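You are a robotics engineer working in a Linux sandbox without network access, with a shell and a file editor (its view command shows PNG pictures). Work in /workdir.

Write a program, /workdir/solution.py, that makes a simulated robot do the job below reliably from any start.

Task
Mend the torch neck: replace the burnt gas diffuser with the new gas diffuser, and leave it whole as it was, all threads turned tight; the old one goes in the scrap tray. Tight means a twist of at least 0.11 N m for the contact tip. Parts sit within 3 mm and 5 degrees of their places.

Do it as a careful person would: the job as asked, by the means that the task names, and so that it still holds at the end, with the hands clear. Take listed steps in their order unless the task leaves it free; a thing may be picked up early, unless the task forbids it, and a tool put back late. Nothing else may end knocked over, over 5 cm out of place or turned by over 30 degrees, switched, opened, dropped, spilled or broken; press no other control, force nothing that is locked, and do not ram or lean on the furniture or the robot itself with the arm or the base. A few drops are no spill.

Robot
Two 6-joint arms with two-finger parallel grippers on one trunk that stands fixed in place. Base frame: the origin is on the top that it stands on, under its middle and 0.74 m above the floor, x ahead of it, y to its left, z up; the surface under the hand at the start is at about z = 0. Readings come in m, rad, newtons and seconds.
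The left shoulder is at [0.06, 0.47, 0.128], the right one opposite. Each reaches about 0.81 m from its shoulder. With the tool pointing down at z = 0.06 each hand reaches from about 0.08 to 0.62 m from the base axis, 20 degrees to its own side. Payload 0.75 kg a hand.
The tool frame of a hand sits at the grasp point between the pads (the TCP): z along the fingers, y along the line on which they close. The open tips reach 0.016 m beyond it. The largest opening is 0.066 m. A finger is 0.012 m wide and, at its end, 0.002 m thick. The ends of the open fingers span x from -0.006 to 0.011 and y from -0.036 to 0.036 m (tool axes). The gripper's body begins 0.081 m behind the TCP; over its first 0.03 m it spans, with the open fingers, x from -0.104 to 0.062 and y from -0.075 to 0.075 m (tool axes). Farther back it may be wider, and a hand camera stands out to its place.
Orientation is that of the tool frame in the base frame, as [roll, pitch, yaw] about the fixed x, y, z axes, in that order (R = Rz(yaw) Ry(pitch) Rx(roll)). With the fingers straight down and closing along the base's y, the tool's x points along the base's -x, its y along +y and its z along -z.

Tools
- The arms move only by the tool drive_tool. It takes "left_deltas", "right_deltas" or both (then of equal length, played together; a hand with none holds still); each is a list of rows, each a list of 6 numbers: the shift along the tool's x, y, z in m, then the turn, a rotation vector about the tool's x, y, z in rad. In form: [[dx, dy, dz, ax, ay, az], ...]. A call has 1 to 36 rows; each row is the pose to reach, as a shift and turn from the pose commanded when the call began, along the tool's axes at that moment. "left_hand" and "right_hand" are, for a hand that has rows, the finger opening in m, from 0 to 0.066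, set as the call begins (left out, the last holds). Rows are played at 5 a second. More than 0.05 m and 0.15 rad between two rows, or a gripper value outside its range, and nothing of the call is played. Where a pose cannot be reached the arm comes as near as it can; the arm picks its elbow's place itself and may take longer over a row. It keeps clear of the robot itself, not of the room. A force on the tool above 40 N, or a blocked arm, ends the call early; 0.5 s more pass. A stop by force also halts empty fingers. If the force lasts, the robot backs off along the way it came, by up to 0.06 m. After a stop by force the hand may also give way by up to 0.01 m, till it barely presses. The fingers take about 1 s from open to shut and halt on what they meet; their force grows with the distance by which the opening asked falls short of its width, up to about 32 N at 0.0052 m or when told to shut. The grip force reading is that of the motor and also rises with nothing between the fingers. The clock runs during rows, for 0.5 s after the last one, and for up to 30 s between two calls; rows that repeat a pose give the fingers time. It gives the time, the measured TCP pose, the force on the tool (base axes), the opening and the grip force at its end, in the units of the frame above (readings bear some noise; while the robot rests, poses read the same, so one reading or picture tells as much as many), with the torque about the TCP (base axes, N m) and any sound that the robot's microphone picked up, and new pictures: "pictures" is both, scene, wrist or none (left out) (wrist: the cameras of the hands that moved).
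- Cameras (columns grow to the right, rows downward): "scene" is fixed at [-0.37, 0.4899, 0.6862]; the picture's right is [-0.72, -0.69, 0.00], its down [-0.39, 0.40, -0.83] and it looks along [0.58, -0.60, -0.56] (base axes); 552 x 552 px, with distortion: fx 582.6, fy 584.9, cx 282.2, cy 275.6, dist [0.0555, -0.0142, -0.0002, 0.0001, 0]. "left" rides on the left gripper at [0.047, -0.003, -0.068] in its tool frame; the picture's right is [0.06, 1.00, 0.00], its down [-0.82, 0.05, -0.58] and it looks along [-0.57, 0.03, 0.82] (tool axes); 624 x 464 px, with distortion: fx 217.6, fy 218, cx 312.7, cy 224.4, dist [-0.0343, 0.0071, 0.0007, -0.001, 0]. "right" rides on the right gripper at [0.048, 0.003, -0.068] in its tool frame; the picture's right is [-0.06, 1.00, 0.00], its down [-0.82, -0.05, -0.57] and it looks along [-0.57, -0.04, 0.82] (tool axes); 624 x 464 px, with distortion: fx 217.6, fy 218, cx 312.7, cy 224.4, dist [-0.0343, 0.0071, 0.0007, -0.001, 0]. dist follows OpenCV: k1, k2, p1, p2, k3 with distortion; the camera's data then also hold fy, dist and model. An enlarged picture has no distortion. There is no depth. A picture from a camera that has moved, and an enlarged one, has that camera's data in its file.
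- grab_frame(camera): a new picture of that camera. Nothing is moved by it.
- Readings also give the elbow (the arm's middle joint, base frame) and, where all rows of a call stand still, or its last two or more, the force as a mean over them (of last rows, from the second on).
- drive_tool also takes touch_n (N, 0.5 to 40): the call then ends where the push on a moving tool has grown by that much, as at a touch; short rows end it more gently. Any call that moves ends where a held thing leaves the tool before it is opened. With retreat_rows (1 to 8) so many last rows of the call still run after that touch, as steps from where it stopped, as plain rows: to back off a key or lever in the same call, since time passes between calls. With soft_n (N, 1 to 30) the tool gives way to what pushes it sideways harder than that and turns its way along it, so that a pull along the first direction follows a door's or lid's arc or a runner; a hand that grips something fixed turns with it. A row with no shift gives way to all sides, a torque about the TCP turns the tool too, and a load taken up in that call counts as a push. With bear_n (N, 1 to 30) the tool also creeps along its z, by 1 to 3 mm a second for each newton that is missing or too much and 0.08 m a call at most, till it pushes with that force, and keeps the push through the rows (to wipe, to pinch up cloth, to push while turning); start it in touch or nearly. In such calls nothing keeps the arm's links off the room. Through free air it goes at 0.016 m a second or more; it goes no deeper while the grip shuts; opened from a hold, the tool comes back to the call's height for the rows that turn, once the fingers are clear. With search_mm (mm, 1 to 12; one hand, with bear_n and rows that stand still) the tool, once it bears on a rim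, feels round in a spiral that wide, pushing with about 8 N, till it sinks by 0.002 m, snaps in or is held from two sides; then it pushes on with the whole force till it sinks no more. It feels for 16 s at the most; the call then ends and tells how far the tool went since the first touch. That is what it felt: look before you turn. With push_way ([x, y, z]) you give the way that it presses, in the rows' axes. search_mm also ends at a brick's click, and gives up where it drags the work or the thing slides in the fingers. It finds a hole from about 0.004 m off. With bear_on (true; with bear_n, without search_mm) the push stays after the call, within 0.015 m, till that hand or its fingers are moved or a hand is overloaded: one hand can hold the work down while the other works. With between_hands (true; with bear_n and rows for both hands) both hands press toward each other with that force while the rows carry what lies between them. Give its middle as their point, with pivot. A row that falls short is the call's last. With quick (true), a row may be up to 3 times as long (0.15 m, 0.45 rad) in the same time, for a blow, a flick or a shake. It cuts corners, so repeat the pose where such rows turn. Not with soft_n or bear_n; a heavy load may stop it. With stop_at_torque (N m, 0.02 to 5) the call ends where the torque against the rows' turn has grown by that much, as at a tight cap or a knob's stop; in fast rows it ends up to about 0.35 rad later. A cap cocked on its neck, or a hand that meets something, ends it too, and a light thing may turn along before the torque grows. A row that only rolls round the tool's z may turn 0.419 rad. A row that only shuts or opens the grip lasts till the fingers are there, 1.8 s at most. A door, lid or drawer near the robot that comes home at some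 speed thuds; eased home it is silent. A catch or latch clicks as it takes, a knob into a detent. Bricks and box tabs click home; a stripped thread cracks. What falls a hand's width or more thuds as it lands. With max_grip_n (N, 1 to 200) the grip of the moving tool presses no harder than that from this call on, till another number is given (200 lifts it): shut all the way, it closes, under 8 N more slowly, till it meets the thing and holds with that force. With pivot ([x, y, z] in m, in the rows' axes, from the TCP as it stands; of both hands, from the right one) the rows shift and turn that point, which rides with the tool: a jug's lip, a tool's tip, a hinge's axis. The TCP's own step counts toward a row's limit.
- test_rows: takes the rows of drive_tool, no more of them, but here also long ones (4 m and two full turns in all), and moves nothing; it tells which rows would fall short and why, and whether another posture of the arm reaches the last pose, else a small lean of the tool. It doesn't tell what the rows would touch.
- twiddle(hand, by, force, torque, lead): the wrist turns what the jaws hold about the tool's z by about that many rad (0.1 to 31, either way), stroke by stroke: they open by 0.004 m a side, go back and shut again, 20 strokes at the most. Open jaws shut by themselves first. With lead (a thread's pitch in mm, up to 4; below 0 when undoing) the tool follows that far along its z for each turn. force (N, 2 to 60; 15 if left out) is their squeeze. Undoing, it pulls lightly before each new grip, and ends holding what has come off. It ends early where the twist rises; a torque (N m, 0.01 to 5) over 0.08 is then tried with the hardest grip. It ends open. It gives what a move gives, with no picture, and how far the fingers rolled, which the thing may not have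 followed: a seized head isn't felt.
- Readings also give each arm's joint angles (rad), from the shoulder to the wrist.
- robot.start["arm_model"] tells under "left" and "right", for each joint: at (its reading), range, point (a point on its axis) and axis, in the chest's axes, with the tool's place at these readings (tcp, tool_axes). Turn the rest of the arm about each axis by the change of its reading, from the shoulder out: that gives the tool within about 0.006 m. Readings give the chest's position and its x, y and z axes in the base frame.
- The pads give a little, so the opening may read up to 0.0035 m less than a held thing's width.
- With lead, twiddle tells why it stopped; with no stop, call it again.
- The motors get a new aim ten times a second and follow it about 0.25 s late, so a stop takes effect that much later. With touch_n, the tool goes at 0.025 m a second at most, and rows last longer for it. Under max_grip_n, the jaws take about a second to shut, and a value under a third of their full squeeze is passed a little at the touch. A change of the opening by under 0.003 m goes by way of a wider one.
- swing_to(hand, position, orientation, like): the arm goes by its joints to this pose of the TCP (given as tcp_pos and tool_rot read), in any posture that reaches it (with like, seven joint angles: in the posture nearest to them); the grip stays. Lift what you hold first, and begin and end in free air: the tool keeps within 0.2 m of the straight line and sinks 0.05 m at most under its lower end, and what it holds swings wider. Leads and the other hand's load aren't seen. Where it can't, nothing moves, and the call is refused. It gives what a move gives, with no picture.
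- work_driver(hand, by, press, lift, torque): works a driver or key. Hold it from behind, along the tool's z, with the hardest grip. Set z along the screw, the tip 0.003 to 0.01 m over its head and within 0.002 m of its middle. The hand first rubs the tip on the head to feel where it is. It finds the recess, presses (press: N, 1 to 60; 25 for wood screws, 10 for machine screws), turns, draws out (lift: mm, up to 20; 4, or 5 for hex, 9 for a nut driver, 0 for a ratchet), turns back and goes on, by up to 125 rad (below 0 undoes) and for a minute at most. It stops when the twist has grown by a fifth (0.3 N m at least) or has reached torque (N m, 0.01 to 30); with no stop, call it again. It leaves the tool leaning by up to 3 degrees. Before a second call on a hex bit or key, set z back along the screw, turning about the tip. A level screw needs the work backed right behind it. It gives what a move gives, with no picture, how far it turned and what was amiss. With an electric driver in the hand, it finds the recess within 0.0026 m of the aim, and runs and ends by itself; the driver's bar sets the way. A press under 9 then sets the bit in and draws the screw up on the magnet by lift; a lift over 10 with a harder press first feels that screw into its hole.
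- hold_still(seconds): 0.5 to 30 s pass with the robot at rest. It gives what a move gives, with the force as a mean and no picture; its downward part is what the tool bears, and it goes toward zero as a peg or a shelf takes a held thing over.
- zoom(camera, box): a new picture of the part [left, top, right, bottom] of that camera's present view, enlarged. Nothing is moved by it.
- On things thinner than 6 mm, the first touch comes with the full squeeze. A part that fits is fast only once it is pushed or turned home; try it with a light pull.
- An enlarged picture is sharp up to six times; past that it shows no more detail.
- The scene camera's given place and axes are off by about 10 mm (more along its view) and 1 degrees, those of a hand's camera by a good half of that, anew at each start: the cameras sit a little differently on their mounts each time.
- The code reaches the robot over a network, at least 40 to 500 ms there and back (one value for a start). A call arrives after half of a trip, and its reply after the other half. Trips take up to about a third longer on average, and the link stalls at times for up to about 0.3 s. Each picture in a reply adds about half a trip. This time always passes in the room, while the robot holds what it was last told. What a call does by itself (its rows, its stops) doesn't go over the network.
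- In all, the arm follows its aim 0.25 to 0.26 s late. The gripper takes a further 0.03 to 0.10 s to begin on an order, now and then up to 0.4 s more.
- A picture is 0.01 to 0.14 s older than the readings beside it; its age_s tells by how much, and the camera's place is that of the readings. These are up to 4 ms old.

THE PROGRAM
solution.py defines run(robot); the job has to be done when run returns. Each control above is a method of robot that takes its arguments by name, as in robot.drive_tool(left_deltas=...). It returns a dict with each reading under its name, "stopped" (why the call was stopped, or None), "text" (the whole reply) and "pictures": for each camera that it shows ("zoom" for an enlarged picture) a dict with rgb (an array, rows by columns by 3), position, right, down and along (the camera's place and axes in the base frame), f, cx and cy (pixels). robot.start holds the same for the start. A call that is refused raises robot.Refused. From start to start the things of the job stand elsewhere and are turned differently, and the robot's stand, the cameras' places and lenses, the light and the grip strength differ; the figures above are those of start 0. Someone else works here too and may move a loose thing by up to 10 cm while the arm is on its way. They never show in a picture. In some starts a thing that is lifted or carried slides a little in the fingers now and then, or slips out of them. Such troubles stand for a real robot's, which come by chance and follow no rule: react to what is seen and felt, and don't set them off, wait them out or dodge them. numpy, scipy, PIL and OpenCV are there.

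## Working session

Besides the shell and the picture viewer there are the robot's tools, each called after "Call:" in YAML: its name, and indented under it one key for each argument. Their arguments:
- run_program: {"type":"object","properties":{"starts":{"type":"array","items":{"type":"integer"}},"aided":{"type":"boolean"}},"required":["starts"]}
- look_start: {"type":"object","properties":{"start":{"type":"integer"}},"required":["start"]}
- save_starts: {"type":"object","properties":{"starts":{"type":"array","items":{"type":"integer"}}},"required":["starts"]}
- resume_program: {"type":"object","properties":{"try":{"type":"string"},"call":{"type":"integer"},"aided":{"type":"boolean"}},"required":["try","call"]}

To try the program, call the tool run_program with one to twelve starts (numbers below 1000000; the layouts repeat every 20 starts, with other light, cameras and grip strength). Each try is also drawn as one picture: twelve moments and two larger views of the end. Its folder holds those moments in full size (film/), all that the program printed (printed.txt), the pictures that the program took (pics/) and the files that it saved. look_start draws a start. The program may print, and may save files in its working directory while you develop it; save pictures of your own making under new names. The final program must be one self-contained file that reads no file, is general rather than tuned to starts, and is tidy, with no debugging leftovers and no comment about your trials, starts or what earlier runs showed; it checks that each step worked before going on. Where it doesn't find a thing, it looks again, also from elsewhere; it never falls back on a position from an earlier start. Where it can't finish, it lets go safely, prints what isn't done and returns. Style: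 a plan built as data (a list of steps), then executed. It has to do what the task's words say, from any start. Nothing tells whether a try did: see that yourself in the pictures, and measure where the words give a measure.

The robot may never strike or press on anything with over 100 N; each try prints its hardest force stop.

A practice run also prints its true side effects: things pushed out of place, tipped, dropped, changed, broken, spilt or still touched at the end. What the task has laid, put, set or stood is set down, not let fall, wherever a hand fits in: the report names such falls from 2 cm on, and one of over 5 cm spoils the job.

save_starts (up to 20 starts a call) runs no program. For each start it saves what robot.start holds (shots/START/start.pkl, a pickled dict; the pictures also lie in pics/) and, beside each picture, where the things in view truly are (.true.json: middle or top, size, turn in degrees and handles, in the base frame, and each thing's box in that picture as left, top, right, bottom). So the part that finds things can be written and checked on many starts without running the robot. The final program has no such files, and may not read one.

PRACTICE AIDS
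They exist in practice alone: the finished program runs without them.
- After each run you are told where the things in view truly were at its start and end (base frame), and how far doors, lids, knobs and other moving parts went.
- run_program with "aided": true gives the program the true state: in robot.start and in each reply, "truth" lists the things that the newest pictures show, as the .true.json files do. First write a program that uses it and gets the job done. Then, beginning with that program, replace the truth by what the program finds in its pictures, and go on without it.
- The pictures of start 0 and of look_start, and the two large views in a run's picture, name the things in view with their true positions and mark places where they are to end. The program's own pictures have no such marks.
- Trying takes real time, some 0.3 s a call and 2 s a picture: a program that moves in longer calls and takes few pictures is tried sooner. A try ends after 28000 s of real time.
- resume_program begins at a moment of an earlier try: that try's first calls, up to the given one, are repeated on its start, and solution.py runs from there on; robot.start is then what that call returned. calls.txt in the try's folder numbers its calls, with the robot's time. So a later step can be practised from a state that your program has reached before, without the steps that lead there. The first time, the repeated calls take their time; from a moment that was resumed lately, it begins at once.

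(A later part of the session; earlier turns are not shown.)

Call:
run_program:
  starts: [88,108,104,107,112,114,118,122,100,101,103,106]

```text
start 88: the program ran to its end; ended at 883 s after 415 calls; force stops 0; side effects: none; picture: runs/069_start88/film.png
truly, at the start (base frame, m): gas diffuser middle [0.12, -0.065, 0.012], turned -33.0 degrees; contact tip middle [0.14, -0.01, 0.187], turned -90.0 degrees; gas shroud middle [0.14, -0.01, 0.171], turned -90.0 degrees; scrap tray top [0.08, 0.194, 0.004], turned -86.0 degrees; leaflet middle [0.379, 0.101, 0.133], turned -90.0 degrees; clipboard middle [0.42, -0.45, 0.009], turned -86.0 degrees; scrap tray middle [0.08, 0.194, 0.015], turned -86.0 degrees
truly, at the end (base frame, m): gas diffuser middle [0.14, -0.011, 0.162], turned 44.0 degrees; contact tip middle [0.14, -0.01, 0.187], turned 129.0 degrees; gas shroud middle [0.14, -0.01, 0.171], turned -91.0 degrees; burnt gas diffuser middle [0.068, 0.198, 0.016], turned 168.0 degrees; scrap tray top [0.08, 0.193, 0.004], turned -86.0 degrees; clipboard middle [0.42, -0.45, 0.009], turned -86.0 degrees; scrap tray middle [0.08, 0.193, 0.015], turned -86.0 degrees; tip block middle [0.085, -0.172, 0.01], turned -53.0 degrees; leaflet middle [0.379, 0.101, 0.133], turned -90.0 degrees
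[33]   heard pop
[355]   twists 0.21 8 33.0
[406]   heard snap
[415]DONE 416 cpu 35

start 108: the program ran to its end; ended at 832 s after 429 calls; force stops 0; side effects: none; picture: runs/069_start108/film.png
truly, at the start (base frame, m): gas diffuser middle [0.12, -0.065, 0.012], turned -33.0 degrees; gas shroud middle [0.14, -0.01, 0.171], turned -90.0 degrees; scrap tray top [0.08, 0.194, 0.004], turned -86.0 degrees; leaflet middle [0.379, 0.101, 0.133], turned -90.0 degrees; clipboard middle [0.42, -0.45, 0.009], turned -86.0 degrees; scrap tray middle [0.08, 0.194, 0.015], turned -86.0 degrees
truly, at the end (base frame, m): gas diffuser middle [0.141, -0.011, 0.162], turned 161.0 degrees; contact tip middle [0.14, -0.01, 0.187], turned 115.0 degrees; gas shroud middle [0.14, -0.01, 0.171], turned -96.0 degrees; burnt gas diffuser middle [0.069, 0.197, 0.016], turned 168.0 degrees; scrap tray top [0.08, 0.194, 0.004], turned -86.0 degrees; clipboard middle [0.42, -0.45, 0.009], turned -86.0 degrees; scrap tray middle [0.08, 0.194, 0.015], turned -86.0 degrees; tip block middle [0.085, -0.172, 0.01], turned -53.0 degrees; leaflet middle [0.379, 0.101, 0.133], turned -90.0 degrees
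[33]   heard pop
[368]   twists 0.19 7 32.8
[417]   heard snap
[429]DONE 430 cpu 32

start 104: the program ran to its end; ended at 682 s after 389 calls; force stops 0; side effects: none; picture: runs/069_start104/film.png
truly, at the start (base frame, m): gas diffuser middle [0.167, -0.071, 0.012], turned 136.0 degrees; contact tip middle [0.19, 0.04, 0.187], turned -90.0 degrees; gas shroud middle [0.19, 0.04, 0.171], turned -90.0 degrees; scrap tray top [0.074, 0.166, 0.004], turned -130.0 degrees; clipboard middle [0.47, -0.4, 0.009], turned -86.0 degrees; scrap tray middle [0.074, 0.166, 0.015], turned -130.0 degrees
truly, at the end (base frame, m): gas diffuser middle [0.191, 0.04, 0.162], turned -180.0 degrees; contact tip middle [0.19, 0.04, 0.187], turned 132.0 degrees; gas shroud middle [0.19, 0.04, 0.171], turned -134.0 degrees; burnt gas diffuser middle [0.076, 0.172, 0.016], turned -55.0 degrees; scrap tray top [0.074, 0.167, 0.004], turned -130.0 degrees; clipboard middle [0.47, -0.4, 0.009], turned -86.0 degrees; scrap tray middle [0.074, 0.167, 0.015], turned -130.0 degrees; tip block middle [0.068, -0.115, 0.01], turned -63.0 degrees; leaflet middle [0.482, -0.041, 0.133], turned -93.0 degrees
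[42]   heard pop
[324]   twists 0.18 7 33.4
[379]   heard snap
[389]DONE 390 cpu 29

start 107: the program ran to its end; ended at 1094 s after 535 calls; force stops 0; side effects: none; picture: runs/069_start107/film.png
truly, at the start (base frame, m): gas diffuser middle [0.301, 0.107, 0.012], turned -116.0 degrees; gas shroud middle [0.24, 0.04, 0.171], turned -90.0 degrees; scrap tray top [0.148, 0.288, 0.004], turned -101.0 degrees; scrap tray middle [0.148, 0.288, 0.015], turned -101.0 degrees; clipboard middle [0.52, -0.4, 0.009], turned -86.0 degrees; leaflet middle [0.469, 0.087, 0.133], turned -78.0 degrees
truly, at the end (base frame, m): gas shroud middle [0.24, 0.04, 0.171], turned 149.0 degrees; burnt gas diffuser middle [0.145, 0.285, 0.016], turned 140.0 degrees; scrap tray top [0.148, 0.288, 0.004], turned -101.0 degrees; scrap tray middle [0.148, 0.288, 0.015], turned -101.0 degrees; clipboard middle [0.52, -0.4, 0.009], turned -86.0 degrees; tip block middle [0.222, -0.108, 0.01], turned -81.0 degrees; leaflet middle [0.469, 0.087, 0.133], turned -78.0 degrees
[41]   heard pop
[422]   twists 0.16 14 27.7
[449]   twists 0.19 5 27.8
[496]   heard snap
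[535]DONE 536 cpu 38

start 112: the program ran to its end; ended at 856 s after 496 calls; force stops 0; side effects: none; picture: runs/069_start112/film.png
truly, at the start (base frame, m): gas diffuser middle [0.308, 0.083, 0.012], turned -104.0 degrees; contact tip middle [0.24, -0.06, 0.187], turned -90.0 degrees; gas shroud middle [0.24, -0.06, 0.171], turned -90.0 degrees; scrap tray top [0.112, 0.162, 0.004], turned -112.0 degrees; leaflet middle [0.562, 0.042, 0.133], turned -86.0 degrees; clipboard middle [0.52, -0.5, 0.009], turned -86.0 degrees; scrap tray middle [0.112, 0.162, 0.015], turned -112.0 degrees
truly, at the end (base frame, m): gas diffuser middle [0.24, -0.061, 0.162], turned -75.0 degrees; contact tip middle [0.24, -0.06, 0.187], turned 128.0 degrees; gas shroud middle [0.24, -0.06, 0.171], turned -120.0 degrees; burnt gas diffuser middle [0.11, 0.164, 0.016], turned -37.0 degrees; scrap tray top [0.112, 0.161, 0.004], turned -112.0 degrees; clipboard middle [0.52, -0.5, 0.009], turned -86.0 degrees; tip block middle [0.095, -0.18, 0.01], turned -82.0 degrees; scrap tray middle [0.112, 0.161, 0.015], turned -112.0 degrees
[33]   heard pop
[156]  trouble: the new diffuser is not where it was
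[355]   twists 0.14 14 21.8
[428]   twists 0.17 14 21.0
[485]   heard snap
[496]DONE 497 cpu 28

start 114: the program ran to its end; ended at 1001 s after 560 calls; force stops 0; side effects: none; picture: runs/069_start114/film.png
truly, at the start (base frame, m): gas diffuser middle [0.154, -0.02, 0.012], turned -147.0 degrees; contact tip middle [0.24, 0.04, 0.187], turned -90.0 degrees; gas shroud middle [0.24, 0.04, 0.171], turned -90.0 degrees; scrap tray top [0.187, 0.29, 0.004], turned -52.0 degrees; scrap tray middle [0.187, 0.29, 0.015], turned -52.0 degrees; leaflet middle [0.51, 0.142, 0.133], turned -79.0 degrees; clipboard middle [0.52, -0.4, 0.009], turned -86.0 degrees
truly, at the end (base frame, m): gas shroud middle [0.24, 0.04, 0.171], turned -96.0 degrees; burnt gas diffuser middle [0.184, 0.286, 0.016], turned 38.0 degrees; scrap tray top [0.187, 0.29, 0.004], turned -52.0 degrees; scrap tray middle [0.187, 0.29, 0.015], turned -52.0 degrees; clipboard middle [0.52, -0.4, 0.009], turned -86.0 degrees; leaflet middle [0.51, 0.142, 0.133], turned -79.0 degrees; tip block middle [0.065, -0.104, 0.01], turned -81.0 degrees
[39]   heard pop
[166]  trouble: the new diffuser is not where it was
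[392]   twists 0.13 14 22.8
[465]   twists 0.18 14 22.8
[515]   heard snap
[560]DONE 561 cpu 34

start 118: the program ran to its end; ended at 825 s after 480 calls; force stops 0; side effects: none; picture: runs/069_start118/film.png
truly, at the start (base frame, m): gas diffuser middle [0.089, -0.117, 0.012], turned -34.0 degrees; contact tip middle [0.14, -0.06, 0.187], turned -90.0 degrees; gas shroud middle [0.14, -0.06, 0.171], turned -90.0 degrees; leaflet middle [0.408, -0.048, 0.133], turned -106.0 degrees; tip block middle [0.081, -0.227, 0.01], turned -110.0 degrees
truly, at the end (base frame, m): gas diffuser middle [0.141, -0.061, 0.162], turned -63.0 degrees; contact tip middle [0.14, -0.06, 0.187], turned 127.0 degrees; gas shroud middle [0.14, -0.06, 0.171], turned 165.0 degrees; burnt gas diffuser middle [0.04, 0.16, 0.016], turned 174.0 degrees; clipboard middle [0.42, -0.5, 0.009], turned -86.0 degrees; tip block middle [0.081, -0.227, 0.01], turned -110.0 degrees; scrap tray middle [0.036, 0.156, 0.015], turned -82.0 degrees; leaflet middle [0.408, -0.048, 0.133], turned -106.0 degrees
[36]   heard pop
[399]   twists 0.18 14 25.0
[418]   twists 0.22 3 25.2
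[471]   heard snap
[480]DONE 481 cpu 33

start 122: the program ran to its end; ended at 898 s after 469 calls; force stops 0; side effects: none; picture: runs/069_start122/film.png
truly, at the start (base frame, m): gas diffuser middle [0.118, -0.215, 0.012], turned 131.0 degrees; contact tip middle [0.29, -0.01, 0.187], turned -90.0 degrees; gas shroud middle [0.29, -0.01, 0.171], turned -90.0 degrees; scrap tray top [0.254, 0.243, 0.004], turned -106.0 degrees; scrap tray middle [0.254, 0.243, 0.015], turned -106.0 degrees; tip block middle [0.357, -0.241, 0.01], turned -83.0 degrees; clipboard middle [0.57, -0.45, 0.009], turned -86.0 degrees; leaflet middle [0.544, -0.068, 0.133], turned -88.0 degrees
truly, at the end (base frame, m): gas diffuser middle [0.29, -0.009, 0.162], turned 139.0 degrees; contact tip middle [0.29, -0.01, 0.187], turned 126.0 degrees; gas shroud middle [0.29, -0.01, 0.171], turned -92.0 degrees; burnt gas diffuser middle [0.259, 0.244, 0.016], turned -46.0 degrees; scrap tray top [0.255, 0.242, 0.004], turned -106.0 degrees; scrap tray middle [0.255, 0.242, 0.015], turned -106.0 degrees; tip block middle [0.357, -0.241, 0.01], turned -83.0 degrees; clipboard middle [0.57, -0.45, 0.009], turned -86.0 degrees
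[34]   heard pop
[383]   twists 0.17 14 29.9
[403]   twists 0.19 3 29.7
[458]   heard snap
[469]DONE 470 cpu 29

start 100: the program ran to its end; ended at 788 s after 443 calls; force stops 0; side effects: none; picture: runs/069_start100/film.png
truly, at the start (base frame, m): gas diffuser middle [0.087, 0.031, 0.012], turned 157.0 degrees; contact tip middle [0.19, -0.06, 0.187], turned -90.0 degrees; gas shroud middle [0.19, -0.06, 0.171], turned -90.0 degrees; scrap tray top [0.14, 0.156, 0.004], turned -63.0 degrees; leaflet middle [0.368, -0.056, 0.133], turned -95.0 degrees; scrap tray middle [0.14, 0.156, 0.015], turned -63.0 degrees; clipboard middle [0.47, -0.5, 0.009], turned -86.0 degrees; tip block middle [0.189, -0.285, 0.01], turned -92.0 degrees
truly, at the end (base frame, m): gas diffuser middle [0.19, -0.059, 0.162], turned -166.0 degrees; contact tip middle [0.19, -0.06, 0.187], turned 111.0 degrees; gas shroud middle [0.19, -0.06, 0.171], turned -119.0 degrees; burnt gas diffuser middle [0.144, 0.155, 0.016], turned -169.0 degrees; scrap tray top [0.14, 0.156, 0.004], turned -63.0 degrees; tip block middle [0.189, -0.285, 0.01], turned -92.0 degrees; clipboard middle [0.47, -0.5, 0.009], turned -86.0 degrees; scrap tray middle [0.14, 0.156, 0.015], turned -63.0 degrees; leaflet middle [0.368, -0.056, 0.133], turned -95.0 degrees
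[41]   heard pop
[367]   twists 0.15 14 33.2
[386]   twists 0.23 3 32.8
[433]   heard snap
[443]DONE 444 cpu 32

start 101: the program ran to its end; ended at 693 s after 376 calls; force stops 0; side effects: none; picture: runs/069_start101/film.png
truly, at the start (base frame, m): gas diffuser middle [0.17, -0.078, 0.012], turned -43.0 degrees; contact tip middle [0.24, -0.06, 0.187], turned -90.0 degrees; gas shroud middle [0.24, -0.06, 0.171], turned -90.0 degrees; scrap tray top [0.164, 0.15, 0.004], turned -82.0 degrees; leaflet middle [0.536, -0.04, 0.133], turned -82.0 degrees; tip block middle [0.124, -0.232, 0.01], turned -55.0 degrees
truly, at the end (base frame, m): gas diffuser middle [0.24, -0.061, 0.162], turned -91.0 degrees; contact tip middle [0.24, -0.06, 0.187], turned 129.0 degrees; gas shroud middle [0.24, -0.06, 0.171], turned -150.0 degrees; burnt gas diffuser middle [0.168, 0.152, 0.016], turned -8.0 degrees; scrap tray top [0.164, 0.15, 0.004], turned -83.0 degrees; tip block middle [0.124, -0.232, 0.01], turned -55.0 degrees; clipboard middle [0.52, -0.5, 0.009], turned -86.0 degrees; scrap tray middle [0.164, 0.15, 0.015], turned -83.0 degrees
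[32]   heard pop
[310]   twists 0.19 7 29.1
[365]   heard snap
[376]DONE 377 cpu 27

start 103: the program ran to its end; ended at 837 s after 444 calls; force stops 0; side effects: none; picture: runs/069_start103/film.png
truly, at the start (base frame, m): gas diffuser middle [0.195, -0.118, 0.012], turned -118.0 degrees; contact tip middle [0.24, -0.06, 0.187], turned -90.0 degrees; gas shroud middle [0.24, -0.06, 0.171], turned -90.0 degrees; scrap tray top [0.234, 0.196, 0.004], turned -97.0 degrees; clipboard middle [0.52, -0.5, 0.009], turned -86.0 degrees; scrap tray middle [0.234, 0.196, 0.015], turned -97.0 degrees; leaflet middle [0.427, -0.129, 0.133], turned -89.0 degrees
truly, at the end (base frame, m): gas diffuser middle [0.24, -0.061, 0.162], turned 176.0 degrees; contact tip middle [0.24, -0.06, 0.187], turned 125.0 degrees; gas shroud middle [0.24, -0.06, 0.171], turned -150.0 degrees; burnt gas diffuser middle [0.23, 0.197, 0.016], turned -37.0 degrees; scrap tray top [0.234, 0.195, 0.004], turned -97.0 degrees; scrap tray middle [0.234, 0.195, 0.015], turned -97.0 degrees; tip block middle [0.061, -0.279, 0.01], turned -114.0 degrees; clipboard middle [0.52, -0.5, 0.009], turned -86.0 degrees; leaflet middle [0.427, -0.129, 0.133], turned -89.0 degrees
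[42]   heard pop
[364]   twists 0.16 14 33.3
[388]   twists 0.18 4 33.0
[434]   heard snap
[444]DONE 445 cpu 30

start 106: the program ran to its end; ended at 881 s after 454 calls; force stops 0; side effects: none; picture: runs/069_start106/film.png
truly, at the start (base frame, m): gas diffuser middle [0.185, -0.097, 0.012], turned -70.0 degrees; contact tip middle [0.19, -0.01, 0.187], turned -90.0 degrees; gas shroud middle [0.19, -0.01, 0.171], turned -90.0 degrees; scrap tray top [0.089, 0.209, 0.004], turned -59.0 degrees; leaflet middle [0.417, -0.001, 0.133], turned -103.0 degrees; clipboard middle [0.47, -0.45, 0.009], turned -86.0 degrees; scrap tray middle [0.089, 0.209, 0.015], turned -59.0 degrees; tip block middle [0.136, -0.289, 0.01], turned -75.0 degrees
truly, at the end (base frame, m): gas diffuser middle [0.19, -0.011, 0.162], turned -146.0 degrees; contact tip middle [0.19, -0.01, 0.187], turned 112.0 degrees; gas shroud middle [0.19, -0.01, 0.171], turned 28.0 degrees; burnt gas diffuser middle [0.079, 0.201, 0.016], turned -165.0 degrees; scrap tray top [0.09, 0.206, 0.004], turned -59.0 degrees; tip block middle [0.136, -0.289, 0.01], turned -75.0 degrees; clipboard middle [0.47, -0.45, 0.009], turned -86.0 degrees; scrap tray middle [0.09, 0.206, 0.015], turned -59.0 degrees; leaflet middle [0.417, -0.001, 0.133], turned -103.0 degrees
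[36]   heard pop
[357]   twists 0.2 13 32.2
[377]   STOP left stopped in row 19 (left hand): the held thing left the tool; the commanded pose is now the
[379]  trouble: the shroud has slipped out of the fingers
[445]   heard snap
[454]DONE 455 cpu 39
```

```bash
cd /workdir && ls runs | tail -15 && cat solution.py | head -5
```

```text
068_start92
068_start93
068_start94
069_start100
069_start101
069_start103
069_start104
069_start106
069_start107
069_start108
069_start112
069_start114
069_start118
069_start122
069_start88
import sys; sys.path.insert(0,'/workdir/dev')
from core import dev_run
def run(robot): dev_run(robot)
```

Call:
run_program:
  starts: [109,110,111,113,115,116,117,119,125,95,96,97]

```text
start 109: the program ran to its end; ended at 670 s after 379 calls; force stops 1, the hardest at 40 N; side effects: none; picture: runs/070_start109/film.png
truly, at the start (base frame, m): gas diffuser middle [0.199, -0.113, 0.012], turned 75.0 degrees; contact tip middle [0.34, -0.06, 0.187], turned -90.0 degrees; gas shroud middle [0.34, -0.06, 0.171], turned -90.0 degrees; scrap tray top [0.294, 0.186, 0.004], turned -72.0 degrees; tip block middle [0.177, -0.24, 0.01], turned -97.0 degrees; leaflet middle [0.552, 0.007, 0.133], turned -73.0 degrees; scrap tray middle [0.294, 0.186, 0.015], turned -72.0 degrees
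truly, at the end (base frame, m): gas diffuser middle [0.34, -0.061, 0.162], turned 89.0 degrees; contact tip middle [0.34, -0.06, 0.187], turned 131.0 degrees; gas shroud middle [0.34, -0.06, 0.171], turned -106.0 degrees; burnt gas diffuser middle [0.29, 0.187, 0.016], turned -29.0 degrees; scrap tray top [0.295, 0.186, 0.004], turned -73.0 degrees; tip block middle [0.177, -0.24, 0.01], turned -97.0 degrees; scrap tray middle [0.295, 0.186, 0.015], turned -73.0 degrees; clipboard middle [0.62, -0.5, 0.009], turned -86.0 degrees
[41]   heard pop
[224]   STOP right stopped in row 2 (right hand): the force on the tool passed its limit at 40 N (the reading
[323]   twists 0.19 7 33.0
[370]   heard snap
[379]DONE 380 cpu 23

start 110: the program ran to its end; ended at 655 s after 395 calls; force stops 0; side effects: none; picture: runs/070_start110/film.png
truly, at the start (base frame, m): gas diffuser middle [0.151, -0.056, 0.012], turned 128.0 degrees; contact tip middle [0.24, -0.06, 0.187], turned -90.0 degrees; gas shroud middle [0.24, -0.06, 0.171], turned -90.0 degrees; scrap tray top [0.233, 0.162, 0.004], turned -70.0 degrees; clipboard middle [0.52, -0.5, 0.009], turned -86.0 degrees; tip block middle [0.071, -0.303, 0.01], turned -116.0 degrees; scrap tray middle [0.233, 0.162, 0.015], turned -70.0 degrees
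truly, at the end (base frame, m): gas diffuser middle [0.24, -0.061, 0.162], turned 95.0 degrees; contact tip middle [0.24, -0.06, 0.187], turned 129.0 degrees; gas shroud middle [0.24, -0.06, 0.171], turned -110.0 degrees; burnt gas diffuser middle [0.227, 0.162, 0.016], turned 5.0 degrees; scrap tray top [0.233, 0.161, 0.004], turned -70.0 degrees; tip block middle [0.071, -0.303, 0.01], turned -116.0 degrees; scrap tray middle [0.233, 0.161, 0.015], turned -70.0 degrees; clipboard middle [0.52, -0.5, 0.009], turned -86.0 degrees; leaflet middle [0.519, -0.108, 0.133], turned -86.0 degrees
[43]   heard pop
[336]   twists 0.2 8 32.7
[385]   heard snap
[395]DONE 396 cpu 25

start 111: the program ran to its end; ended at 801 s after 441 calls; force stops 0; side effects: none; picture: runs/070_start111/film.png
truly, at the start (base frame, m): gas diffuser middle [0.234, -0.116, 0.012], turned 88.0 degrees; contact tip middle [0.24, -0.06, 0.187], turned -90.0 degrees; gas shroud middle [0.24, -0.06, 0.171], turned -90.0 degrees; scrap tray top [0.154, 0.193, 0.004], turned -86.0 degrees; leaflet middle [0.455, 0.042, 0.133], turned -73.0 degrees; tip block middle [0.181, -0.297, 0.01], turned -72.0 degrees
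truly, at the end (base frame, m): gas diffuser middle [0.24, -0.06, 0.162], turned 20.0 degrees; contact tip middle [0.24, -0.06, 0.187], turned 128.0 degrees; gas shroud middle [0.24, -0.06, 0.171], turned -90.0 degrees; burnt gas diffuser middle [0.152, 0.198, 0.016], turned -26.0 degrees; scrap tray top [0.154, 0.193, 0.004], turned -86.0 degrees; tip block middle [0.181, -0.297, 0.01], turned -72.0 degrees; clipboard middle [0.52, -0.5, 0.009], turned -86.0 degrees; scrap tray middle [0.154, 0.193, 0.015], turned -86.0 degrees; leaflet middle [0.455, 0.042, 0.133], turned -73.0 degrees
[40]   heard pop
[352]   twists 0.18 14 27.2
[377]   twists 0.18 4 27.2
[427]   heard snap
[441]DONE 442 cpu 29

start 113: the program ran to its end; ended at 1011 s after 514 calls; force stops 0; side effects: none; picture: runs/070_start113/film.png
truly, at the start (base frame, m): gas diffuser middle [0.125, -0.163, 0.012], turned 126.0 degrees; gas shroud middle [0.09, -0.01, 0.171], turned -90.0 degrees; scrap tray top [0.085, 0.235, 0.004], turned -77.0 degrees; clipboard middle [0.37, -0.45, 0.009], turned -86.0 degrees; leaflet middle [0.365, 0.009, 0.133], turned -83.0 degrees; scrap tray middle [0.085, 0.235, 0.015], turned -77.0 degrees
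truly, at the end (base frame, m): gas shroud middle [0.09, -0.01, 0.171], turned -90.0 degrees; burnt gas diffuser middle [0.084, 0.242, 0.016], turned -45.0 degrees; scrap tray top [0.085, 0.234, 0.004], turned -77.0 degrees; clipboard middle [0.37, -0.45, 0.009], turned -86.0 degrees; scrap tray middle [0.085, 0.234, 0.015], turned -77.0 degrees; leaflet middle [0.365, 0.009, 0.133], turned -83.0 degrees
[39]   heard pop
[197]  trouble: the new diffuser is not where it was
[389]   twists 0.19 9 27.5
[438]   heard snap
[462]  trouble: the scrap tray is not where it was
[514]DONE 515 cpu 32

start 115: the program ran to its end; ended at 815 s after 453 calls; force stops 0; side effects: none; picture: runs/070_start115/film.png
truly, at the start (base frame, m): gas diffuser middle [0.187, -0.093, 0.012], turned -108.0 degrees; gas shroud middle [0.24, -0.06, 0.171], turned -90.0 degrees; scrap tray top [0.231, 0.16, 0.004], turned -120.0 degrees; clipboard middle [0.52, -0.5, 0.009], turned -86.0 degrees; tip block middle [0.09, -0.238, 0.01], turned -114.0 degrees; scrap tray middle [0.231, 0.16, 0.015], turned -120.0 degrees
truly, at the end (base frame, m): gas diffuser middle [0.24, -0.06, 0.162], turned 117.0 degrees; contact tip middle [0.24, -0.06, 0.187], turned 130.0 degrees; gas shroud middle [0.24, -0.06, 0.171], turned -45.0 degrees; burnt gas diffuser middle [0.233, 0.16, 0.016], turned -45.0 degrees; scrap tray top [0.232, 0.159, 0.004], turned -120.0 degrees; tip block middle [0.09, -0.238, 0.01], turned -114.0 degrees; scrap tray middle [0.232, 0.159, 0.015], turned -120.0 degrees; clipboard middle [0.52, -0.5, 0.009], turned -86.0 degrees; leaflet middle [0.447, 0.066, 0.133], turned -85.0 degrees
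[39]   heard pop
[397]   twists 0.19 6 33.2
[442]   heard snap
[453]DONE 454 cpu 27

start 116: the program ran to its end; ended at 930 s after 496 calls; force stops 0; side effects: none; picture: runs/070_start116/film.png
truly, at the start (base frame, m): gas diffuser middle [0.036, -0.102, 0.012], turned 131.0 degrees; contact tip middle [0.14, -0.06, 0.187], turned -90.0 degrees; gas shroud middle [0.14, -0.06, 0.171], turned -90.0 degrees; scrap tray top [0.073, 0.194, 0.004], turned -84.0 degrees; leaflet middle [0.423, -0.021, 0.133], turned -97.0 degrees
truly, at the end (base frame, m): gas diffuser middle [0.141, -0.06, 0.162], turned 98.0 degrees; contact tip middle [0.14, -0.06, 0.187], turned 126.0 degrees; gas shroud middle [0.14, -0.06, 0.171], turned -112.0 degrees; burnt gas diffuser middle [0.079, 0.192, 0.016], turned -173.0 degrees; scrap tray top [0.073, 0.192, 0.004], turned -84.0 degrees; clipboard middle [0.42, -0.5, 0.009], turned -86.0 degrees; tip block middle [0.069, -0.33, 0.01], turned -87.0 degrees; scrap tray middle [0.073, 0.192, 0.015], turned -84.0 degrees; leaflet middle [0.423, -0.021, 0.133], turned -97.0 degrees
[33]   heard pop
[374]   twists 0.17 14 26.4
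[436]   twists 0.2 12 25.6
[486]   heard snap
[496]DONE 497 cpu 28

start 117: the program ran to its end; ended at 781 s after 403 calls; force stops 0; side effects: none; picture: runs/070_start117/film.png
truly, at the start (base frame, m): gas diffuser middle [0.163, -0.088, 0.012], turned -88.0 degrees; contact tip middle [0.24, 0.04, 0.187], turned -90.0 degrees; gas shroud middle [0.24, 0.04, 0.171], turned -90.0 degrees; scrap tray top [0.107, 0.151, 0.004], turned -123.0 degrees; leaflet middle [0.48, 0.093, 0.133], turned -106.0 degrees; scrap tray middle [0.107, 0.151, 0.015], turned -123.0 degrees; clipboard middle [0.52, -0.4, 0.009], turned -86.0 degrees; tip block middle [0.244, -0.206, 0.01], turned -98.0 degrees
truly, at the end (base frame, m): gas diffuser middle [0.24, 0.039, 0.162], turned -106.0 degrees; contact tip middle [0.24, 0.04, 0.187], turned 132.0 degrees; gas shroud middle [0.24, 0.04, 0.171], turned -107.0 degrees; burnt gas diffuser middle [0.108, 0.145, 0.016], turned -47.0 degrees; scrap tray top [0.107, 0.15, 0.004], turned -123.0 degrees; tip block middle [0.244, -0.206, 0.01], turned -98.0 degrees; clipboard middle [0.52, -0.4, 0.009], turned -86.0 degrees; scrap tray middle [0.107, 0.15, 0.015], turned -123.0 degrees; leaflet middle [0.48, 0.093, 0.133], turned -106.0 degrees
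[43]   heard pop
[347]   twists 0.19 7 33.0
[392]   heard snap
[403]DONE 404 cpu 24

start 119: the program ran to its end; ended at 788 s after 428 calls; force stops 0; side effects: none; picture: runs/070_start119/film.png
truly, at the start (base frame, m): gas diffuser middle [0.208, -0.043, 0.012], turned -83.0 degrees; contact tip middle [0.34, -0.06, 0.187], turned -90.0 degrees; gas shroud middle [0.34, -0.06, 0.171], turned -90.0 degrees; scrap tray top [0.206, 0.084, 0.004], turned -115.0 degrees; tip block middle [0.32, -0.275, 0.01], turned -81.0 degrees; leaflet middle [0.526, 0.023, 0.133], turned -99.0 degrees; scrap tray middle [0.206, 0.084, 0.015], turned -115.0 degrees
truly, at the end (base frame, m): gas diffuser middle [0.34, -0.06, 0.162], turned -144.0 degrees; contact tip middle [0.34, -0.06, 0.187], turned 126.0 degrees; gas shroud middle [0.34, -0.06, 0.171], turned -17.0 degrees; burnt gas diffuser middle [0.205, 0.086, 0.016], turned -58.0 degrees; scrap tray top [0.206, 0.083, 0.004], turned -115.0 degrees; tip block middle [0.32, -0.275, 0.01], turned -81.0 degrees; scrap tray middle [0.206, 0.083, 0.015], turned -115.0 degrees; clipboard middle [0.62, -0.5, 0.009], turned -86.0 degrees
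[40]   heard pop
[367]   twists 0.18 10 32.9
[419]   heard snap
[428]DONE 429 cpu 25

start 125: the program ran to its end; ended at 768 s after 445 calls; force stops 0; side effects: none; picture: runs/070_start125/film.png
truly, at the start (base frame, m): gas diffuser middle [0.019, -0.242, 0.012], turned -170.0 degrees; gas shroud middle [0.09, -0.06, 0.171], turned -90.0 degrees; scrap tray top [0.052, 0.17, 0.004], turned -98.0 degrees; clipboard middle [0.37, -0.5, 0.009], turned -86.0 degrees; tip block middle [0.064, -0.341, 0.01], turned -96.0 degrees
truly, at the end (base frame, m): gas diffuser middle [0.09, -0.061, 0.162], turned 99.0 degrees; contact tip middle [0.09, -0.06, 0.187], turned 134.0 degrees; gas shroud middle [0.09, -0.06, 0.171], turned -75.0 degrees; burnt gas diffuser middle [0.048, 0.171, 0.016], turned 15.0 degrees; scrap tray top [0.053, 0.166, 0.004], turned -98.0 degrees; clipboard middle [0.37, -0.5, 0.009], turned -86.0 degrees; tip block middle [0.064, -0.341, 0.01], turned -96.0 degrees; scrap tray middle [0.053, 0.166, 0.015], turned -98.0 degrees; leaflet middle [0.326, 0.033, 0.133], turned -104.0 degrees
[38]   heard pop
[384]   twists 0.19 5 33.7
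[432]   heard snap
[445]DONE 446 cpu 29

start 95: the program ran to its end; ended at 673 s after 376 calls; force stops 0; side effects: none; picture: runs/070_start95/film.png
truly, at the start (base frame, m): gas diffuser middle [0.187, -0.093, 0.012], turned -108.0 degrees; contact tip middle [0.24, -0.06, 0.187], turned -90.0 degrees; gas shroud middle [0.24, -0.06, 0.171], turned -90.0 degrees; scrap tray top [0.231, 0.16, 0.004], turned -120.0 degrees; leaflet middle [0.447, 0.066, 0.133], turned -85.0 degrees; tip block middle [0.09, -0.238, 0.01], turned -114.0 degrees
truly, at the end (base frame, m): gas diffuser middle [0.24, -0.061, 0.162], turned 176.0 degrees; contact tip middle [0.24, -0.06, 0.187], turned 130.0 degrees; gas shroud middle [0.24, -0.06, 0.171], turned -29.0 degrees; burnt gas diffuser middle [0.232, 0.164, 0.016], turned -45.0 degrees; scrap tray top [0.232, 0.159, 0.004], turned -120.0 degrees; tip block middle [0.09, -0.238, 0.01], turned -114.0 degrees; clipboard middle [0.52, -0.5, 0.009], turned -86.0 degrees; scrap tray middle [0.232, 0.159, 0.015], turned -120.0 degrees; leaflet middle [0.447, 0.066, 0.133], turned -85.0 degrees
[37]   heard pop
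[321]   twists 0.19 6 33.2
[367]   heard snap
[376]DONE 377 cpu 26

start 96: the program ran to its end; ended at 771 s after 452 calls; force stops 0; side effects: none; picture: runs/070_start96/film.png
truly, at the start (base frame, m): gas diffuser middle [0.036, -0.102, 0.012], turned 131.0 degrees; contact tip middle [0.14, -0.06, 0.187], turned -90.0 degrees; gas shroud middle [0.14, -0.06, 0.171], turned -90.0 degrees; scrap tray top [0.074, 0.194, 0.004], turned -84.0 degrees; clipboard middle [0.42, -0.5, 0.009], turned -86.0 degrees; tip block middle [0.069, -0.33, 0.01], turned -87.0 degrees
truly, at the end (base frame, m): gas diffuser middle [0.14, -0.06, 0.162], turned 95.0 degrees; contact tip middle [0.14, -0.06, 0.187], turned 127.0 degrees; gas shroud middle [0.14, -0.06, 0.171], turned -164.0 degrees; burnt gas diffuser middle [0.079, 0.196, 0.016], turned -173.0 degrees; scrap tray top [0.074, 0.193, 0.004], turned -84.0 degrees; clipboard middle [0.42, -0.5, 0.009], turned -86.0 degrees; tip block middle [0.069, -0.33, 0.01], turned -87.0 degrees; scrap tray middle [0.074, 0.193, 0.015], turned -84.0 degrees; leaflet middle [0.423, -0.022, 0.133], turned -97.0 degrees
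[38]   heard pop
[373]   twists 0.18 14 27.7
[391]   twists 0.23 3 27.8
[443]   heard snap
[452]DONE 453 cpu 31

start 97: the program ran to its end; ended at 666 s after 409 calls; force stops 0; side effects: none; picture: runs/070_start97/film.png
truly, at the start (base frame, m): gas diffuser middle [0.163, -0.088, 0.012], turned -88.0 degrees; contact tip middle [0.24, 0.04, 0.187], turned -90.0 degrees; gas shroud middle [0.24, 0.04, 0.171], turned -90.0 degrees; scrap tray top [0.107, 0.151, 0.004], turned -123.0 degrees; leaflet middle [0.48, 0.093, 0.133], turned -106.0 degrees; scrap tray middle [0.107, 0.151, 0.015], turned -123.0 degrees; clipboard middle [0.52, -0.4, 0.009], turned -86.0 degrees; tip block middle [0.244, -0.206, 0.01], turned -98.0 degrees
truly, at the end (base frame, m): gas diffuser middle [0.24, 0.039, 0.162], turned -106.0 degrees; contact tip middle [0.24, 0.04, 0.187], turned 131.0 degrees; gas shroud middle [0.24, 0.04, 0.171], turned -105.0 degrees; burnt gas diffuser middle [0.112, 0.152, 0.016], turned -30.0 degrees; scrap tray top [0.107, 0.151, 0.004], turned -123.0 degrees; tip block middle [0.244, -0.206, 0.01], turned -98.0 degrees; clipboard middle [0.52, -0.4, 0.009], turned -86.0 degrees; scrap tray middle [0.107, 0.151, 0.015], turned -123.0 degrees; leaflet middle [0.48, 0.093, 0.133], turned -106.0 degrees
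[40]   heard pop
[349]   twists 0.18 8 32.8
[398]   heard snap
[409]DONE 410 cpu 24
```

```bash
cd /workdir && grep -n "STOP" -B14 -A12 runs/070_start109/dbg.txt | cut -c1-220; echo ------; grep -n "scrap tray is not" -B10 -A14 runs/070_start113/dbg.txt | cut -c1-200
```

```text
55-  [194] fix l sup 0.88/78 x -0.2 -0.2 -0.2 0.1 0.2 -0.1
56-   foot [  0.13   -0.461 150.229] [ 1.9 -6.6 13.7]
57-  [198] fix l sup 0.88/130 x -0.0 0.7 0.5 -0.1 -0.2 0.1
58-  [199] on torch new diffuser l sup 0.86/100 x 0.0 -0.4 0.8 -0.0 -0.0 0.0
59-== 6 screw the contact tip in tight (call 199, cpu 14)
60-  [204] grip r sup 0.79/94 x 0.1 -0.0 -0.3 0.4 -0.1 -0.1
61-  [206] fix r sup 0.73/396 x -0.1 0.2 -0.4 -0.0 0.1 -0.1
62-  [209] grip r sup 0.78/94 x 0.1 0.1 0.0 0.2 0.1 -0.1
63-  [210] fix r sup 0.62/133 x 0.1 -0.1 0.5 -0.0 -0.1 0.1
64-   foot [  0.051   0.157 183.564] [17.5 23.4  9.1]
65-  [221] grip r sup 0.78/97 x 0.1 -0.4 0.0 0.7 0.2 -0.2
66-  [222] fix r sup 0.66/107 x 0.2 -0.8 0.0 -0.1 -0.1 0.3
67-   foot [ -0.397   0.12  170.486] [ 2.4  4.1 17.4]
68-   turn 1.5707963267948966 0.08 None 0.0127
69:   STOP right stopped in row 2 (right hand): the force on the tool passed its limit at 40 N (the reading
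70-   pulled [0.076 0.107 0.044] 0.0127 [3.9 6.4 4.7] stopped in row 2 (right hand): the force on the tool passed its limit at 40 N (the readings are from after the stop); the commanded pose is now the measured one
71-  [231] fix r sup 0.71/558 x 0.8 0.1 0.2 0.2 -0.6 -0.3
72-  [232] on torch tip r sup 0.77/119 x 0.2 -0.1 -0.2 -0.0 0.0 0.5
73-  [234] fix r sup 0.80/269 x -1.2 0.0 0.0 -0.4 -0.0 -0.1
74-  [236] fix r sup 0.79/265 x 0.7 0.1 0.2 0.0 0.0 0.0
75-   turn 4.1887902047863905 0.08 None 0.0127
76-   turned 4.177826622513023 tip at 0.16966697583826848
77-   turn 4.1887902047863905 0.08 None 0.0127
78-   turned 4.183800599069366 tip at 0.16883463515545258
79-   turn 4.1887902047863905 0.08 None 0.0127
80-   turned 4.1746628357978235 tip at 0.16800411237287852
81-   turn 4.1887902047863905 0.08 None 0.0127
------
105-   foot [ -0.025   0.05  131.719] [ 2.3  1.4 14.3]
106-  [445] fix l sup 0.98/121 x 0.1 -0.6 0.2 0.0 -0.2 -0.0
107-  [446] on torch shroud l sup 0.98/119 x -0.0 0.0 0.0 -0.0 0.0 -0.0
108-== 8 see the burnt diffuser into the scrap tray (call 446, cpu 24)
109-  [450] sight burnt diffuser l sup 0.86/97 x -0.3 -2.9 2.2 -0.4 -1.0 0.0
110-  [453] sight burnt diffuser l sup 0.91/101 x 0.2 0.0 -0.0 -0.0 0.0 0.0
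111-  [457] grip l sup 0.82/102 x 0.4 0.7 2.5 -0.1 -0.1 -0.0
112-  [460] grip l sup 0.78/93 x -0.9 -0.2 0.1 -0.2 0.0 0.0
113-  [461] tray l sup 0.43/64 x 0.2 -29.6 0.8 0.1 0.0 0.6
114-  [462] tray l sup 0.44/64 x 14.3 7.6 -1.1 -0.0 0.0 -2.6
115:  trouble: the scrap tray is not where it was
116-  [472] fix r sup 0.00/0 x 0.0 0.0 0.0 0.0 0.0 0.0
117-  [479] fix l sup 0.00/0 x 0.0 0.0 0.0 0.0 0.0 0.0
118-  [486] fix r sup 0.74/596 x 2.0 -1.3 -0.1 -0.5 0.4 -0.5
119-  [487] tray r sup 0.99/49 x -11.5 2.9 2.5 0.0 0.3 1.3
120-  [493] grip l sup 0.70/91 x -0.5 -1.2 -0.3 0.0 0.2 0.1
121-  [494] tray l sup 0.95/58 x -9.1 4.6 -5.6 0.4 -0.2 0.9
122-  [496] grip l sup 0.46/89 x -1.3 0.4 3.3 0.0 -0.9 -0.0
123-  [496] grip l sup 0.46/89 x -1.6 0.3 3.8 0.2 -1.4 -0.0
124-  [497] tray l sup 0.87/44 x -2.2 -1.6 4.7 -0.2 0.2 0.1
125-  [500] grip l sup 0.36/89 x -0.6 0.2 -1.7 -0.0 8.1 -0.0
126-  [500] grip l sup 0.39/88 x -0.5 0.5 -3.9 -0.1 11.3 -0.1
127-  [510] sight burnt diffuser l sup 0.90/100 x 2.3 0.7 -2.6 0.2 -0.2 0.0
128-== 9 take the hands clear (call 511, cpu 30)
129-   ROUTE cramp 0.010097440141214562 0.0
```

```bash
cd /workdir && cat src/a_math.py src/b_arm.py
```

```text
"""Replaces the gas diffuser of a torch neck.

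One hand unscrews the contact tip and keeps it while the other changes the diffuser. The arms' readings
are only roughly right, so before each grasp and each fit the hand's camera matches edge models of the
parts to its picture, and the arm's pose is corrected by that. The plan stands at the end of the file.
"""
from functools import cached_property

import cv2
import numpy as np
from scipy.ndimage import gaussian_filter1d
from scipy.spatial.transform import Rotation

X, Y, Z = np.eye(3)
norm, inverse = np.linalg.norm, np.linalg.inv


class Trouble(Exception):
    """A step could not be done."""


# ---------------------------------------------------------------- frames

def turn(vector):
    vector = np.array(vector, float)
    return Rotation.from_rotvec(vector.reshape(-1, 3)).as_matrix().reshape(vector.shape + (3,))


def turn_vector(rot):
    return Rotation.from_matrix(rot).as_rotvec()


def frame(rot=np.eye(3), at=(0, 0, 0)):
    rot, at = np.asarray(rot, float), np.asarray(at, float)
    out = np.zeros(np.broadcast_shapes(rot.shape[:-2], at.shape[:-1]) + (4, 4))
    out[..., :3, :3], out[..., :3, 3], out[..., 3, 3] = rot, at, 1
    return out


def shift(vector):
    return frame(at=vector)


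def above(pose, height):
    return shift(Z * height) @ pose


def spin(axis, angle):
    return frame(turn(np.multiply.outer(angle, axis)))


def apply(pose, points):
    return np.asarray(points, float) @ pose[:3, :3].T + pose[:3, 3]


def as_row(pose):
    return np.r_[pose[:3, 3], turn_vector(pose[:3, :3])]


def from_row(row):
    return frame(turn(row[3:]), row[:3])


def unit(vector):
    return vector / (norm(vector, axis=-1, keepdims=True) + 1e-12)


# ---------------------------------------------------------------- arms

DOWN = spin(Y, np.pi)


class Chain:
    """Kinematics of one arm. Joint angles count about +z and +y of the upright arm."""
    LOW = np.array([-2.9, -1.75, 0.45, -2.85, 0.3, -2.85])
    HIGH = np.array([2.9, 1.17, 3.0, 2.85, 2.1, 2.85])

    def __init__(self, model, chest):
        points = np.array(model['point'])
        self.shoulder = points[1] + chest
        elbow = turn(-model['at'][1] * np.array(model['axis'][1])) @ (points[3] - points[1])
        self.upper = np.array([norm(elbow[:2]), 0, elbow[2]])
        self.fore = norm(points[5] - points[3])
        self.hand = norm(model['tcp'] - points[5])

    def links(self, q):
        """Frames of the upper arm, the forearm and the tool."""
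        upper = shift(self.shoulder) @ spin(Z, q[..., 0]) @ spin(Y, q[..., 1])
        fore = upper @ shift(self.upper) @ spin(Y, q[..., 2])
        wrist = fore @ shift(Z * self.fore) @ spin(Z, q[..., 3]) @ spin(Y, q[..., 4])
        return upper, fore, wrist @ spin(Z, q[..., 5]) @ shift(Z * self.hand)

    def tool(self, q):
        return self.links(q)[2]

    def solve(self, pose):
        """Joint angles with the elbow up and the wrist bent forward."""
        wrist = pose[..., :3, 3] - self.hand * pose[..., :3, 2] - self.shoulder
        upper, crook = norm(self.upper), np.arctan2(self.upper[0], self.upper[2])
        cosine = (norm(wrist, axis=-1) ** 2 - upper ** 2 - self.fore ** 2) / (2 * upper * self.fore)
        bend = np.arccos(np.clip(cosine, -1, 1))
        lean = (np.arctan2(norm(wrist[..., :2], axis=-1), wrist[..., 2])
                - np.arctan2(self.fore * np.sin(bend), upper + self.fore * np.cos(bend)))
        waist = np.arctan2(wrist[..., 1], wrist[..., 0])
        rest = inverse(spin(Z, waist) @ spin(Y, lean + bend)) @ pose
        return np.stack([waist, lean - crook, bend + crook,
                         np.arctan2(rest[..., 1, 2], rest[..., 0, 2]),
                         np.arccos(np.clip(rest[..., 2, 2], -1, 1)),
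                         np.arctan2(rest[..., 2, 1], -rest[..., 2, 0])], -1)

    def ease(self, q):
        """How far (rad) a posture is from its nearest limit or from the stretched arm."""
        return np.minimum(q - self.LOW, self.HIGH - q).min(-1)

    def jacobian(self, q, point):
        """Shift of a point of the tool and turn of the tool, for each joint."""
        here, near = self.tool(q), self.tool(q + 1e-5 * np.eye(6))
        return np.array([np.r_[apply(t, point) - apply(here, point), turn_vector(t[:3, :3] @ here[:3, :3].T)]
                         for t in near]).T / 1e-5


class Arm:
    """One arm with soft, sticking joints, and what the cameras have told about its errors."""

    def __init__(self, robot, side):
        self.robot, self.side, self.sign = robot, side, 1 if side == 'left' else -1
        self.chain = Chain(robot.start['arm_model'][side], np.array(robot.start['chest position']))
        self.rest_pose = shift([0.27, 0.43 * self.sign, 0.14]) @ spin(Z, -0.19 * self.sign) @ DOWN
        self.offset = np.zeros(6)   # true joint angles less those read
        self.base = np.eye(4)       # what these offsets do not explain, as a motion of the whole arm
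        self.held = self.in_hand = None
        self.sounds = ''
        self.take(robot.start)
        self.aim = self.q.copy()    # joint angles last commanded
        self.given_mount = inverse(self.read) @ View(robot.start['pictures'][side]).pose
        self.mount, self.mount_support = self.given_mount, 0.5

    def take(self, reply):
        value = lambda name: np.array(reply[f'{self.side}_{name}'])
        self.read = frame(Rotation.from_euler('xyz', value('tool_rot')).as_matrix(), value('tcp_pos'))
        self.q = self.chain.solve(self.read)
        self.width = float(value('width'))
        self.squeeze = float(value('finger_force')) #dbg
        self.force = value('mean force' if f'{self.side}_mean force' in reply else 'wrist_force')
        self.moment = value('moment')
        self.stopped = reply.get('stopped') or ('out of reach' if 'out of reach' in reply.get('text', '') else None)
        self.sounds += str(reply.get('heard') or '')
        if 'leant' in reply.get('text', ''): print('   STOP leant', [l for l in reply['text'].split('\n') if 'leant' in l]) #dbg
        if reply.get('heard'): print('   heard', reply['heard']) #dbg
        if self.stopped and 'torque' not in self.stopped: print('   STOP', self.side, self.stopped[:90]) #dbg

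    @property
    def pose(self):
        return self.links(self.q)[2]

    @property
    def strained(self):
        """Whether the arm has been stopped or is about to reach its force limit."""
        return bool(self.stopped) or norm(self.force) > 35

    def links(self, q):
        return [self.base @ link for link in self.chain.links(q + self.offset)]

    def joints_for(self, pose):
        return self.chain.solve(inverse(self.base) @ pose) - self.offset

    def correct(self, motion):
        """Takes in that the tool is truly moved by this much from where it was believed to be."""
        true = motion @ self.pose
        effect = self.chain.jacobian(self.q + self.offset, np.zeros(3))
        rest = np.diag(np.repeat([0.003, 0.008], 3) / 0.015) ** 2
        self.offset = self.offset + effect.T @ np.linalg.solve(effect @ effect.T + rest, self.miss(true, np.zeros(3)))
        self.base = true @ inverse(self.chain.tool(self.q + self.offset))

    def slack(self, q):
        """By how much the command has to lead each joint to move it down, and to move it up."""
        reach = self.chain.upper[2] * np.sin(q[1] + 0.2) + self.chain.fore * np.sin(q[1] + q[2])
        return (np.array([-0.001, -0.010 - 0.065 * reach, -0.016, -0.001, -0.002, -0.002]),
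                np.array([0.001, -0.002, -0.004, 0.001, 0.002, 0.002]))

    def drive(self, rows, **options):
        """One call of drive_tool, with rows given as poses relative to the one commanded."""
        target = self.chain.tool(self.aim) @ rows[-1]
        deltas = [[float(v) for v in as_row(row)] for row in rows]
        if 'width' in options:
            options[f'{self.side}_hand'] = float(options.pop('width'))
        self.take(self.robot.drive_tool(**{f'{self.side}_deltas': deltas}, **options))
        self.note_lead(np.mean(self.slack(self.q), axis=0) if self.stopped else self.chain.solve(target) - self.q)

    def note_lead(self, lead):
        """Notes by how much the command leads the joints, as far as the motors' torque bears that out."""
        torque = -self.force @ self.chain.jacobian(self.q, -self.chain.hand * Z)[:3]
        felt = np.array([-0.0142, -0.0093]) + np.array([0.0068, 0.0033]) * torque[1:3]
        self.aim = self.q + np.r_[lead[0], np.clip(lead[1:3], felt - 0.005, felt + 0.005), lead[3:]]
        if D.moves: print('        lead', np.round(lead[1:3] * 1e3), 'felt', np.round(felt * 1e3)) #dbg

    def command(self, aims, **options):
        """Commands a list of postures, cut into rows of an easy pace."""
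        aims, steps = [self.aim, *aims], []
        for a, b in zip(aims, aims[1:]):
            step = as_row(inverse(self.chain.tool(a)) @ self.chain.tool(b))
            count = int(max(norm(step[:3]) / 0.03, np.abs(b - a).sum() / 0.14)) + 1
            steps += list(np.linspace(a, b, count + 1)[1:])
        for first in range(0, len(steps), 35):
            rows = inverse(self.chain.tool(self.aim)) @ self.chain.tool(np.array(steps[first:first + 35]))
            self.drive([*rows, rows[-1]], **options)
            if self.stopped:
                return

    def follow(self, postures, free=True, **options):
        """Moves through postures, leading each joint by its slack."""
        before, lead, aims = self.q, self.aim - self.q, []
        for last, q in zip([self.q, *postures], postures):
            down, up = self.slack(q)
            share = np.clip(np.abs(q - last) / 0.002, 0, 1)
            lead = lead + share * (np.where(q > last, up, down) - lead)
            aims.append(q + lead)
        self.command(aims, **options)
        note_move(self, before, q, last) #dbg
        if free and not self.stopped:
            self.learn_lead(before, q > last)

    def learn_lead(self, before, rising):
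        """After a move in free air, a joint that has moved trails its command by just its slack."""
        down, up = self.slack(self.q)
        self.note_lead(np.where(np.abs(self.q - before) > 0.003, np.where(rising, up, down),
                                np.clip(self.aim - self.q, down, up)))

    def line(self, goal, step=0.01, **options):
        """Moves the tool straight to a pose."""
        start = self.pose
        way = as_row(inverse(start) @ goal)
        count = int(max(norm(way[:3]) / step, norm(way[3:]) / 0.1)) + 1
        self.follow([self.joints_for(start @ from_row(way * k / count)) for k in range(1, count + 1)], **options)

    def miss(self, goal, point):
        """What a point of the tool lacks of its place at the goal, and the turn that is lacking."""
        pose = self.pose
        return np.r_[apply(goal, point) - apply(pose, point), turn_vector(goal[:3, :3] @ pose[:3, :3].T)]

    def settle(self, goal, point=(0, 0, 0), across=0.0006, height=0.002, angle=0.012, tries=6):
        """Small corrections until a point of the tool is within these bounds of its place at the goal."""
        bounds = np.array([across, across, height, angle, angle, angle])
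        for _ in range(tries):
            miss = self.miss(goal, point) / bounds
            if max(norm(miss[:2]), abs(miss[2]), norm(miss[3:])) < 1:
                return
            effect = self.chain.jacobian(self.q, point) / bounds[:, None]
            others = np.delete(effect, 1, axis=1)
            change = np.linalg.lstsq(others, miss, rcond=1e-4)[0]
            if norm(others @ change - miss) < 0.5:
                change = np.insert(change, 1, 0)    # the stickiest joint, the shoulder, can stay
            else:
                change = np.linalg.lstsq(effect, miss, rcond=1e-4)[0]
            self.follow([self.q + change * (0.9 if norm(miss) > 3 else 0.6)])

    def nudge(self, point, step):
        """Shifts the command, with whatever lead it has, by a small step."""
        self.command([self.aim + np.linalg.solve(self.chain.jacobian(self.q, point), np.r_[step, np.zeros(3)])])

    def press(self, point, force):
        """Presses down ever harder, until it sinks or reads that force; tells whether it has sunk."""
        start = self.pose
        for _ in range(int(force)):
            if self.force[2] > force or self.strained or self.miss(start, point)[2] > 0.001:
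                break
            self.nudge(point, -0.002 * Z)
        return self.miss(start, point)[2] > 0.001

    def lower(self, goal, point, push=3.5):
        """Feels its way down to a pose in short steps, until it is there or something bears it with a
        push (N) beyond the joints' friction. Gives the height that is still lacking."""
        friction, self.stopped = 6.0, None
        while (lacking := -self.miss(goal, point)[2]) > 0.0007 and not self.stopped:
            before, step = self.q, min(0.003, lacking + 0.0005)
            target = self.joints_for(above(goal, lacking - step))
            self.follow([target], free=False)
            sunk = lacking + self.miss(goal, point)[2]
            if sunk > 0.7 * step:
                friction = np.clip(self.force[2], friction, 9)
                self.learn_lead(before, target > before)
            elif sunk < 0.3 * step and not self.press(point, friction + push):
                break
        return -self.miss(goal, point)[2]

    def slide(self, goal, point, tries=7):
        """Keeps pressing on a rim while it slides toward the goal's axis, until the part sinks."""
        start = self.miss(goal, point)[2]
        for _ in range(tries):
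            miss = self.miss(goal, point)
            self.nudge(point, np.r_[unit(miss[:2]) * np.clip(norm(miss[:2]), 0.0006, 0.0012), 0])
            if self.strained or self.miss(goal, point)[2] - start > 0.0015:
                return

    def relax(self, share=1.0):
        """Stops pushing on whatever the hand touches, or gives up that share of the push."""
        self.command([self.aim + share * (self.q + np.mean(self.slack(self.q), axis=0) - self.aim)])

    def fingers(self, width, **options):
        self.drive([np.eye(4)], width=width, **options)

    def twist(self):
        """The mean torque (N m) with which the resting wrist turns about the tool's z, friction included."""
        readings = []
        for _ in range(4):
            self.take(self.robot.hold_still(seconds=0.5))
            readings.append(-self.moment @ self.read[:3, 2])
        return np.mean(readings)
```

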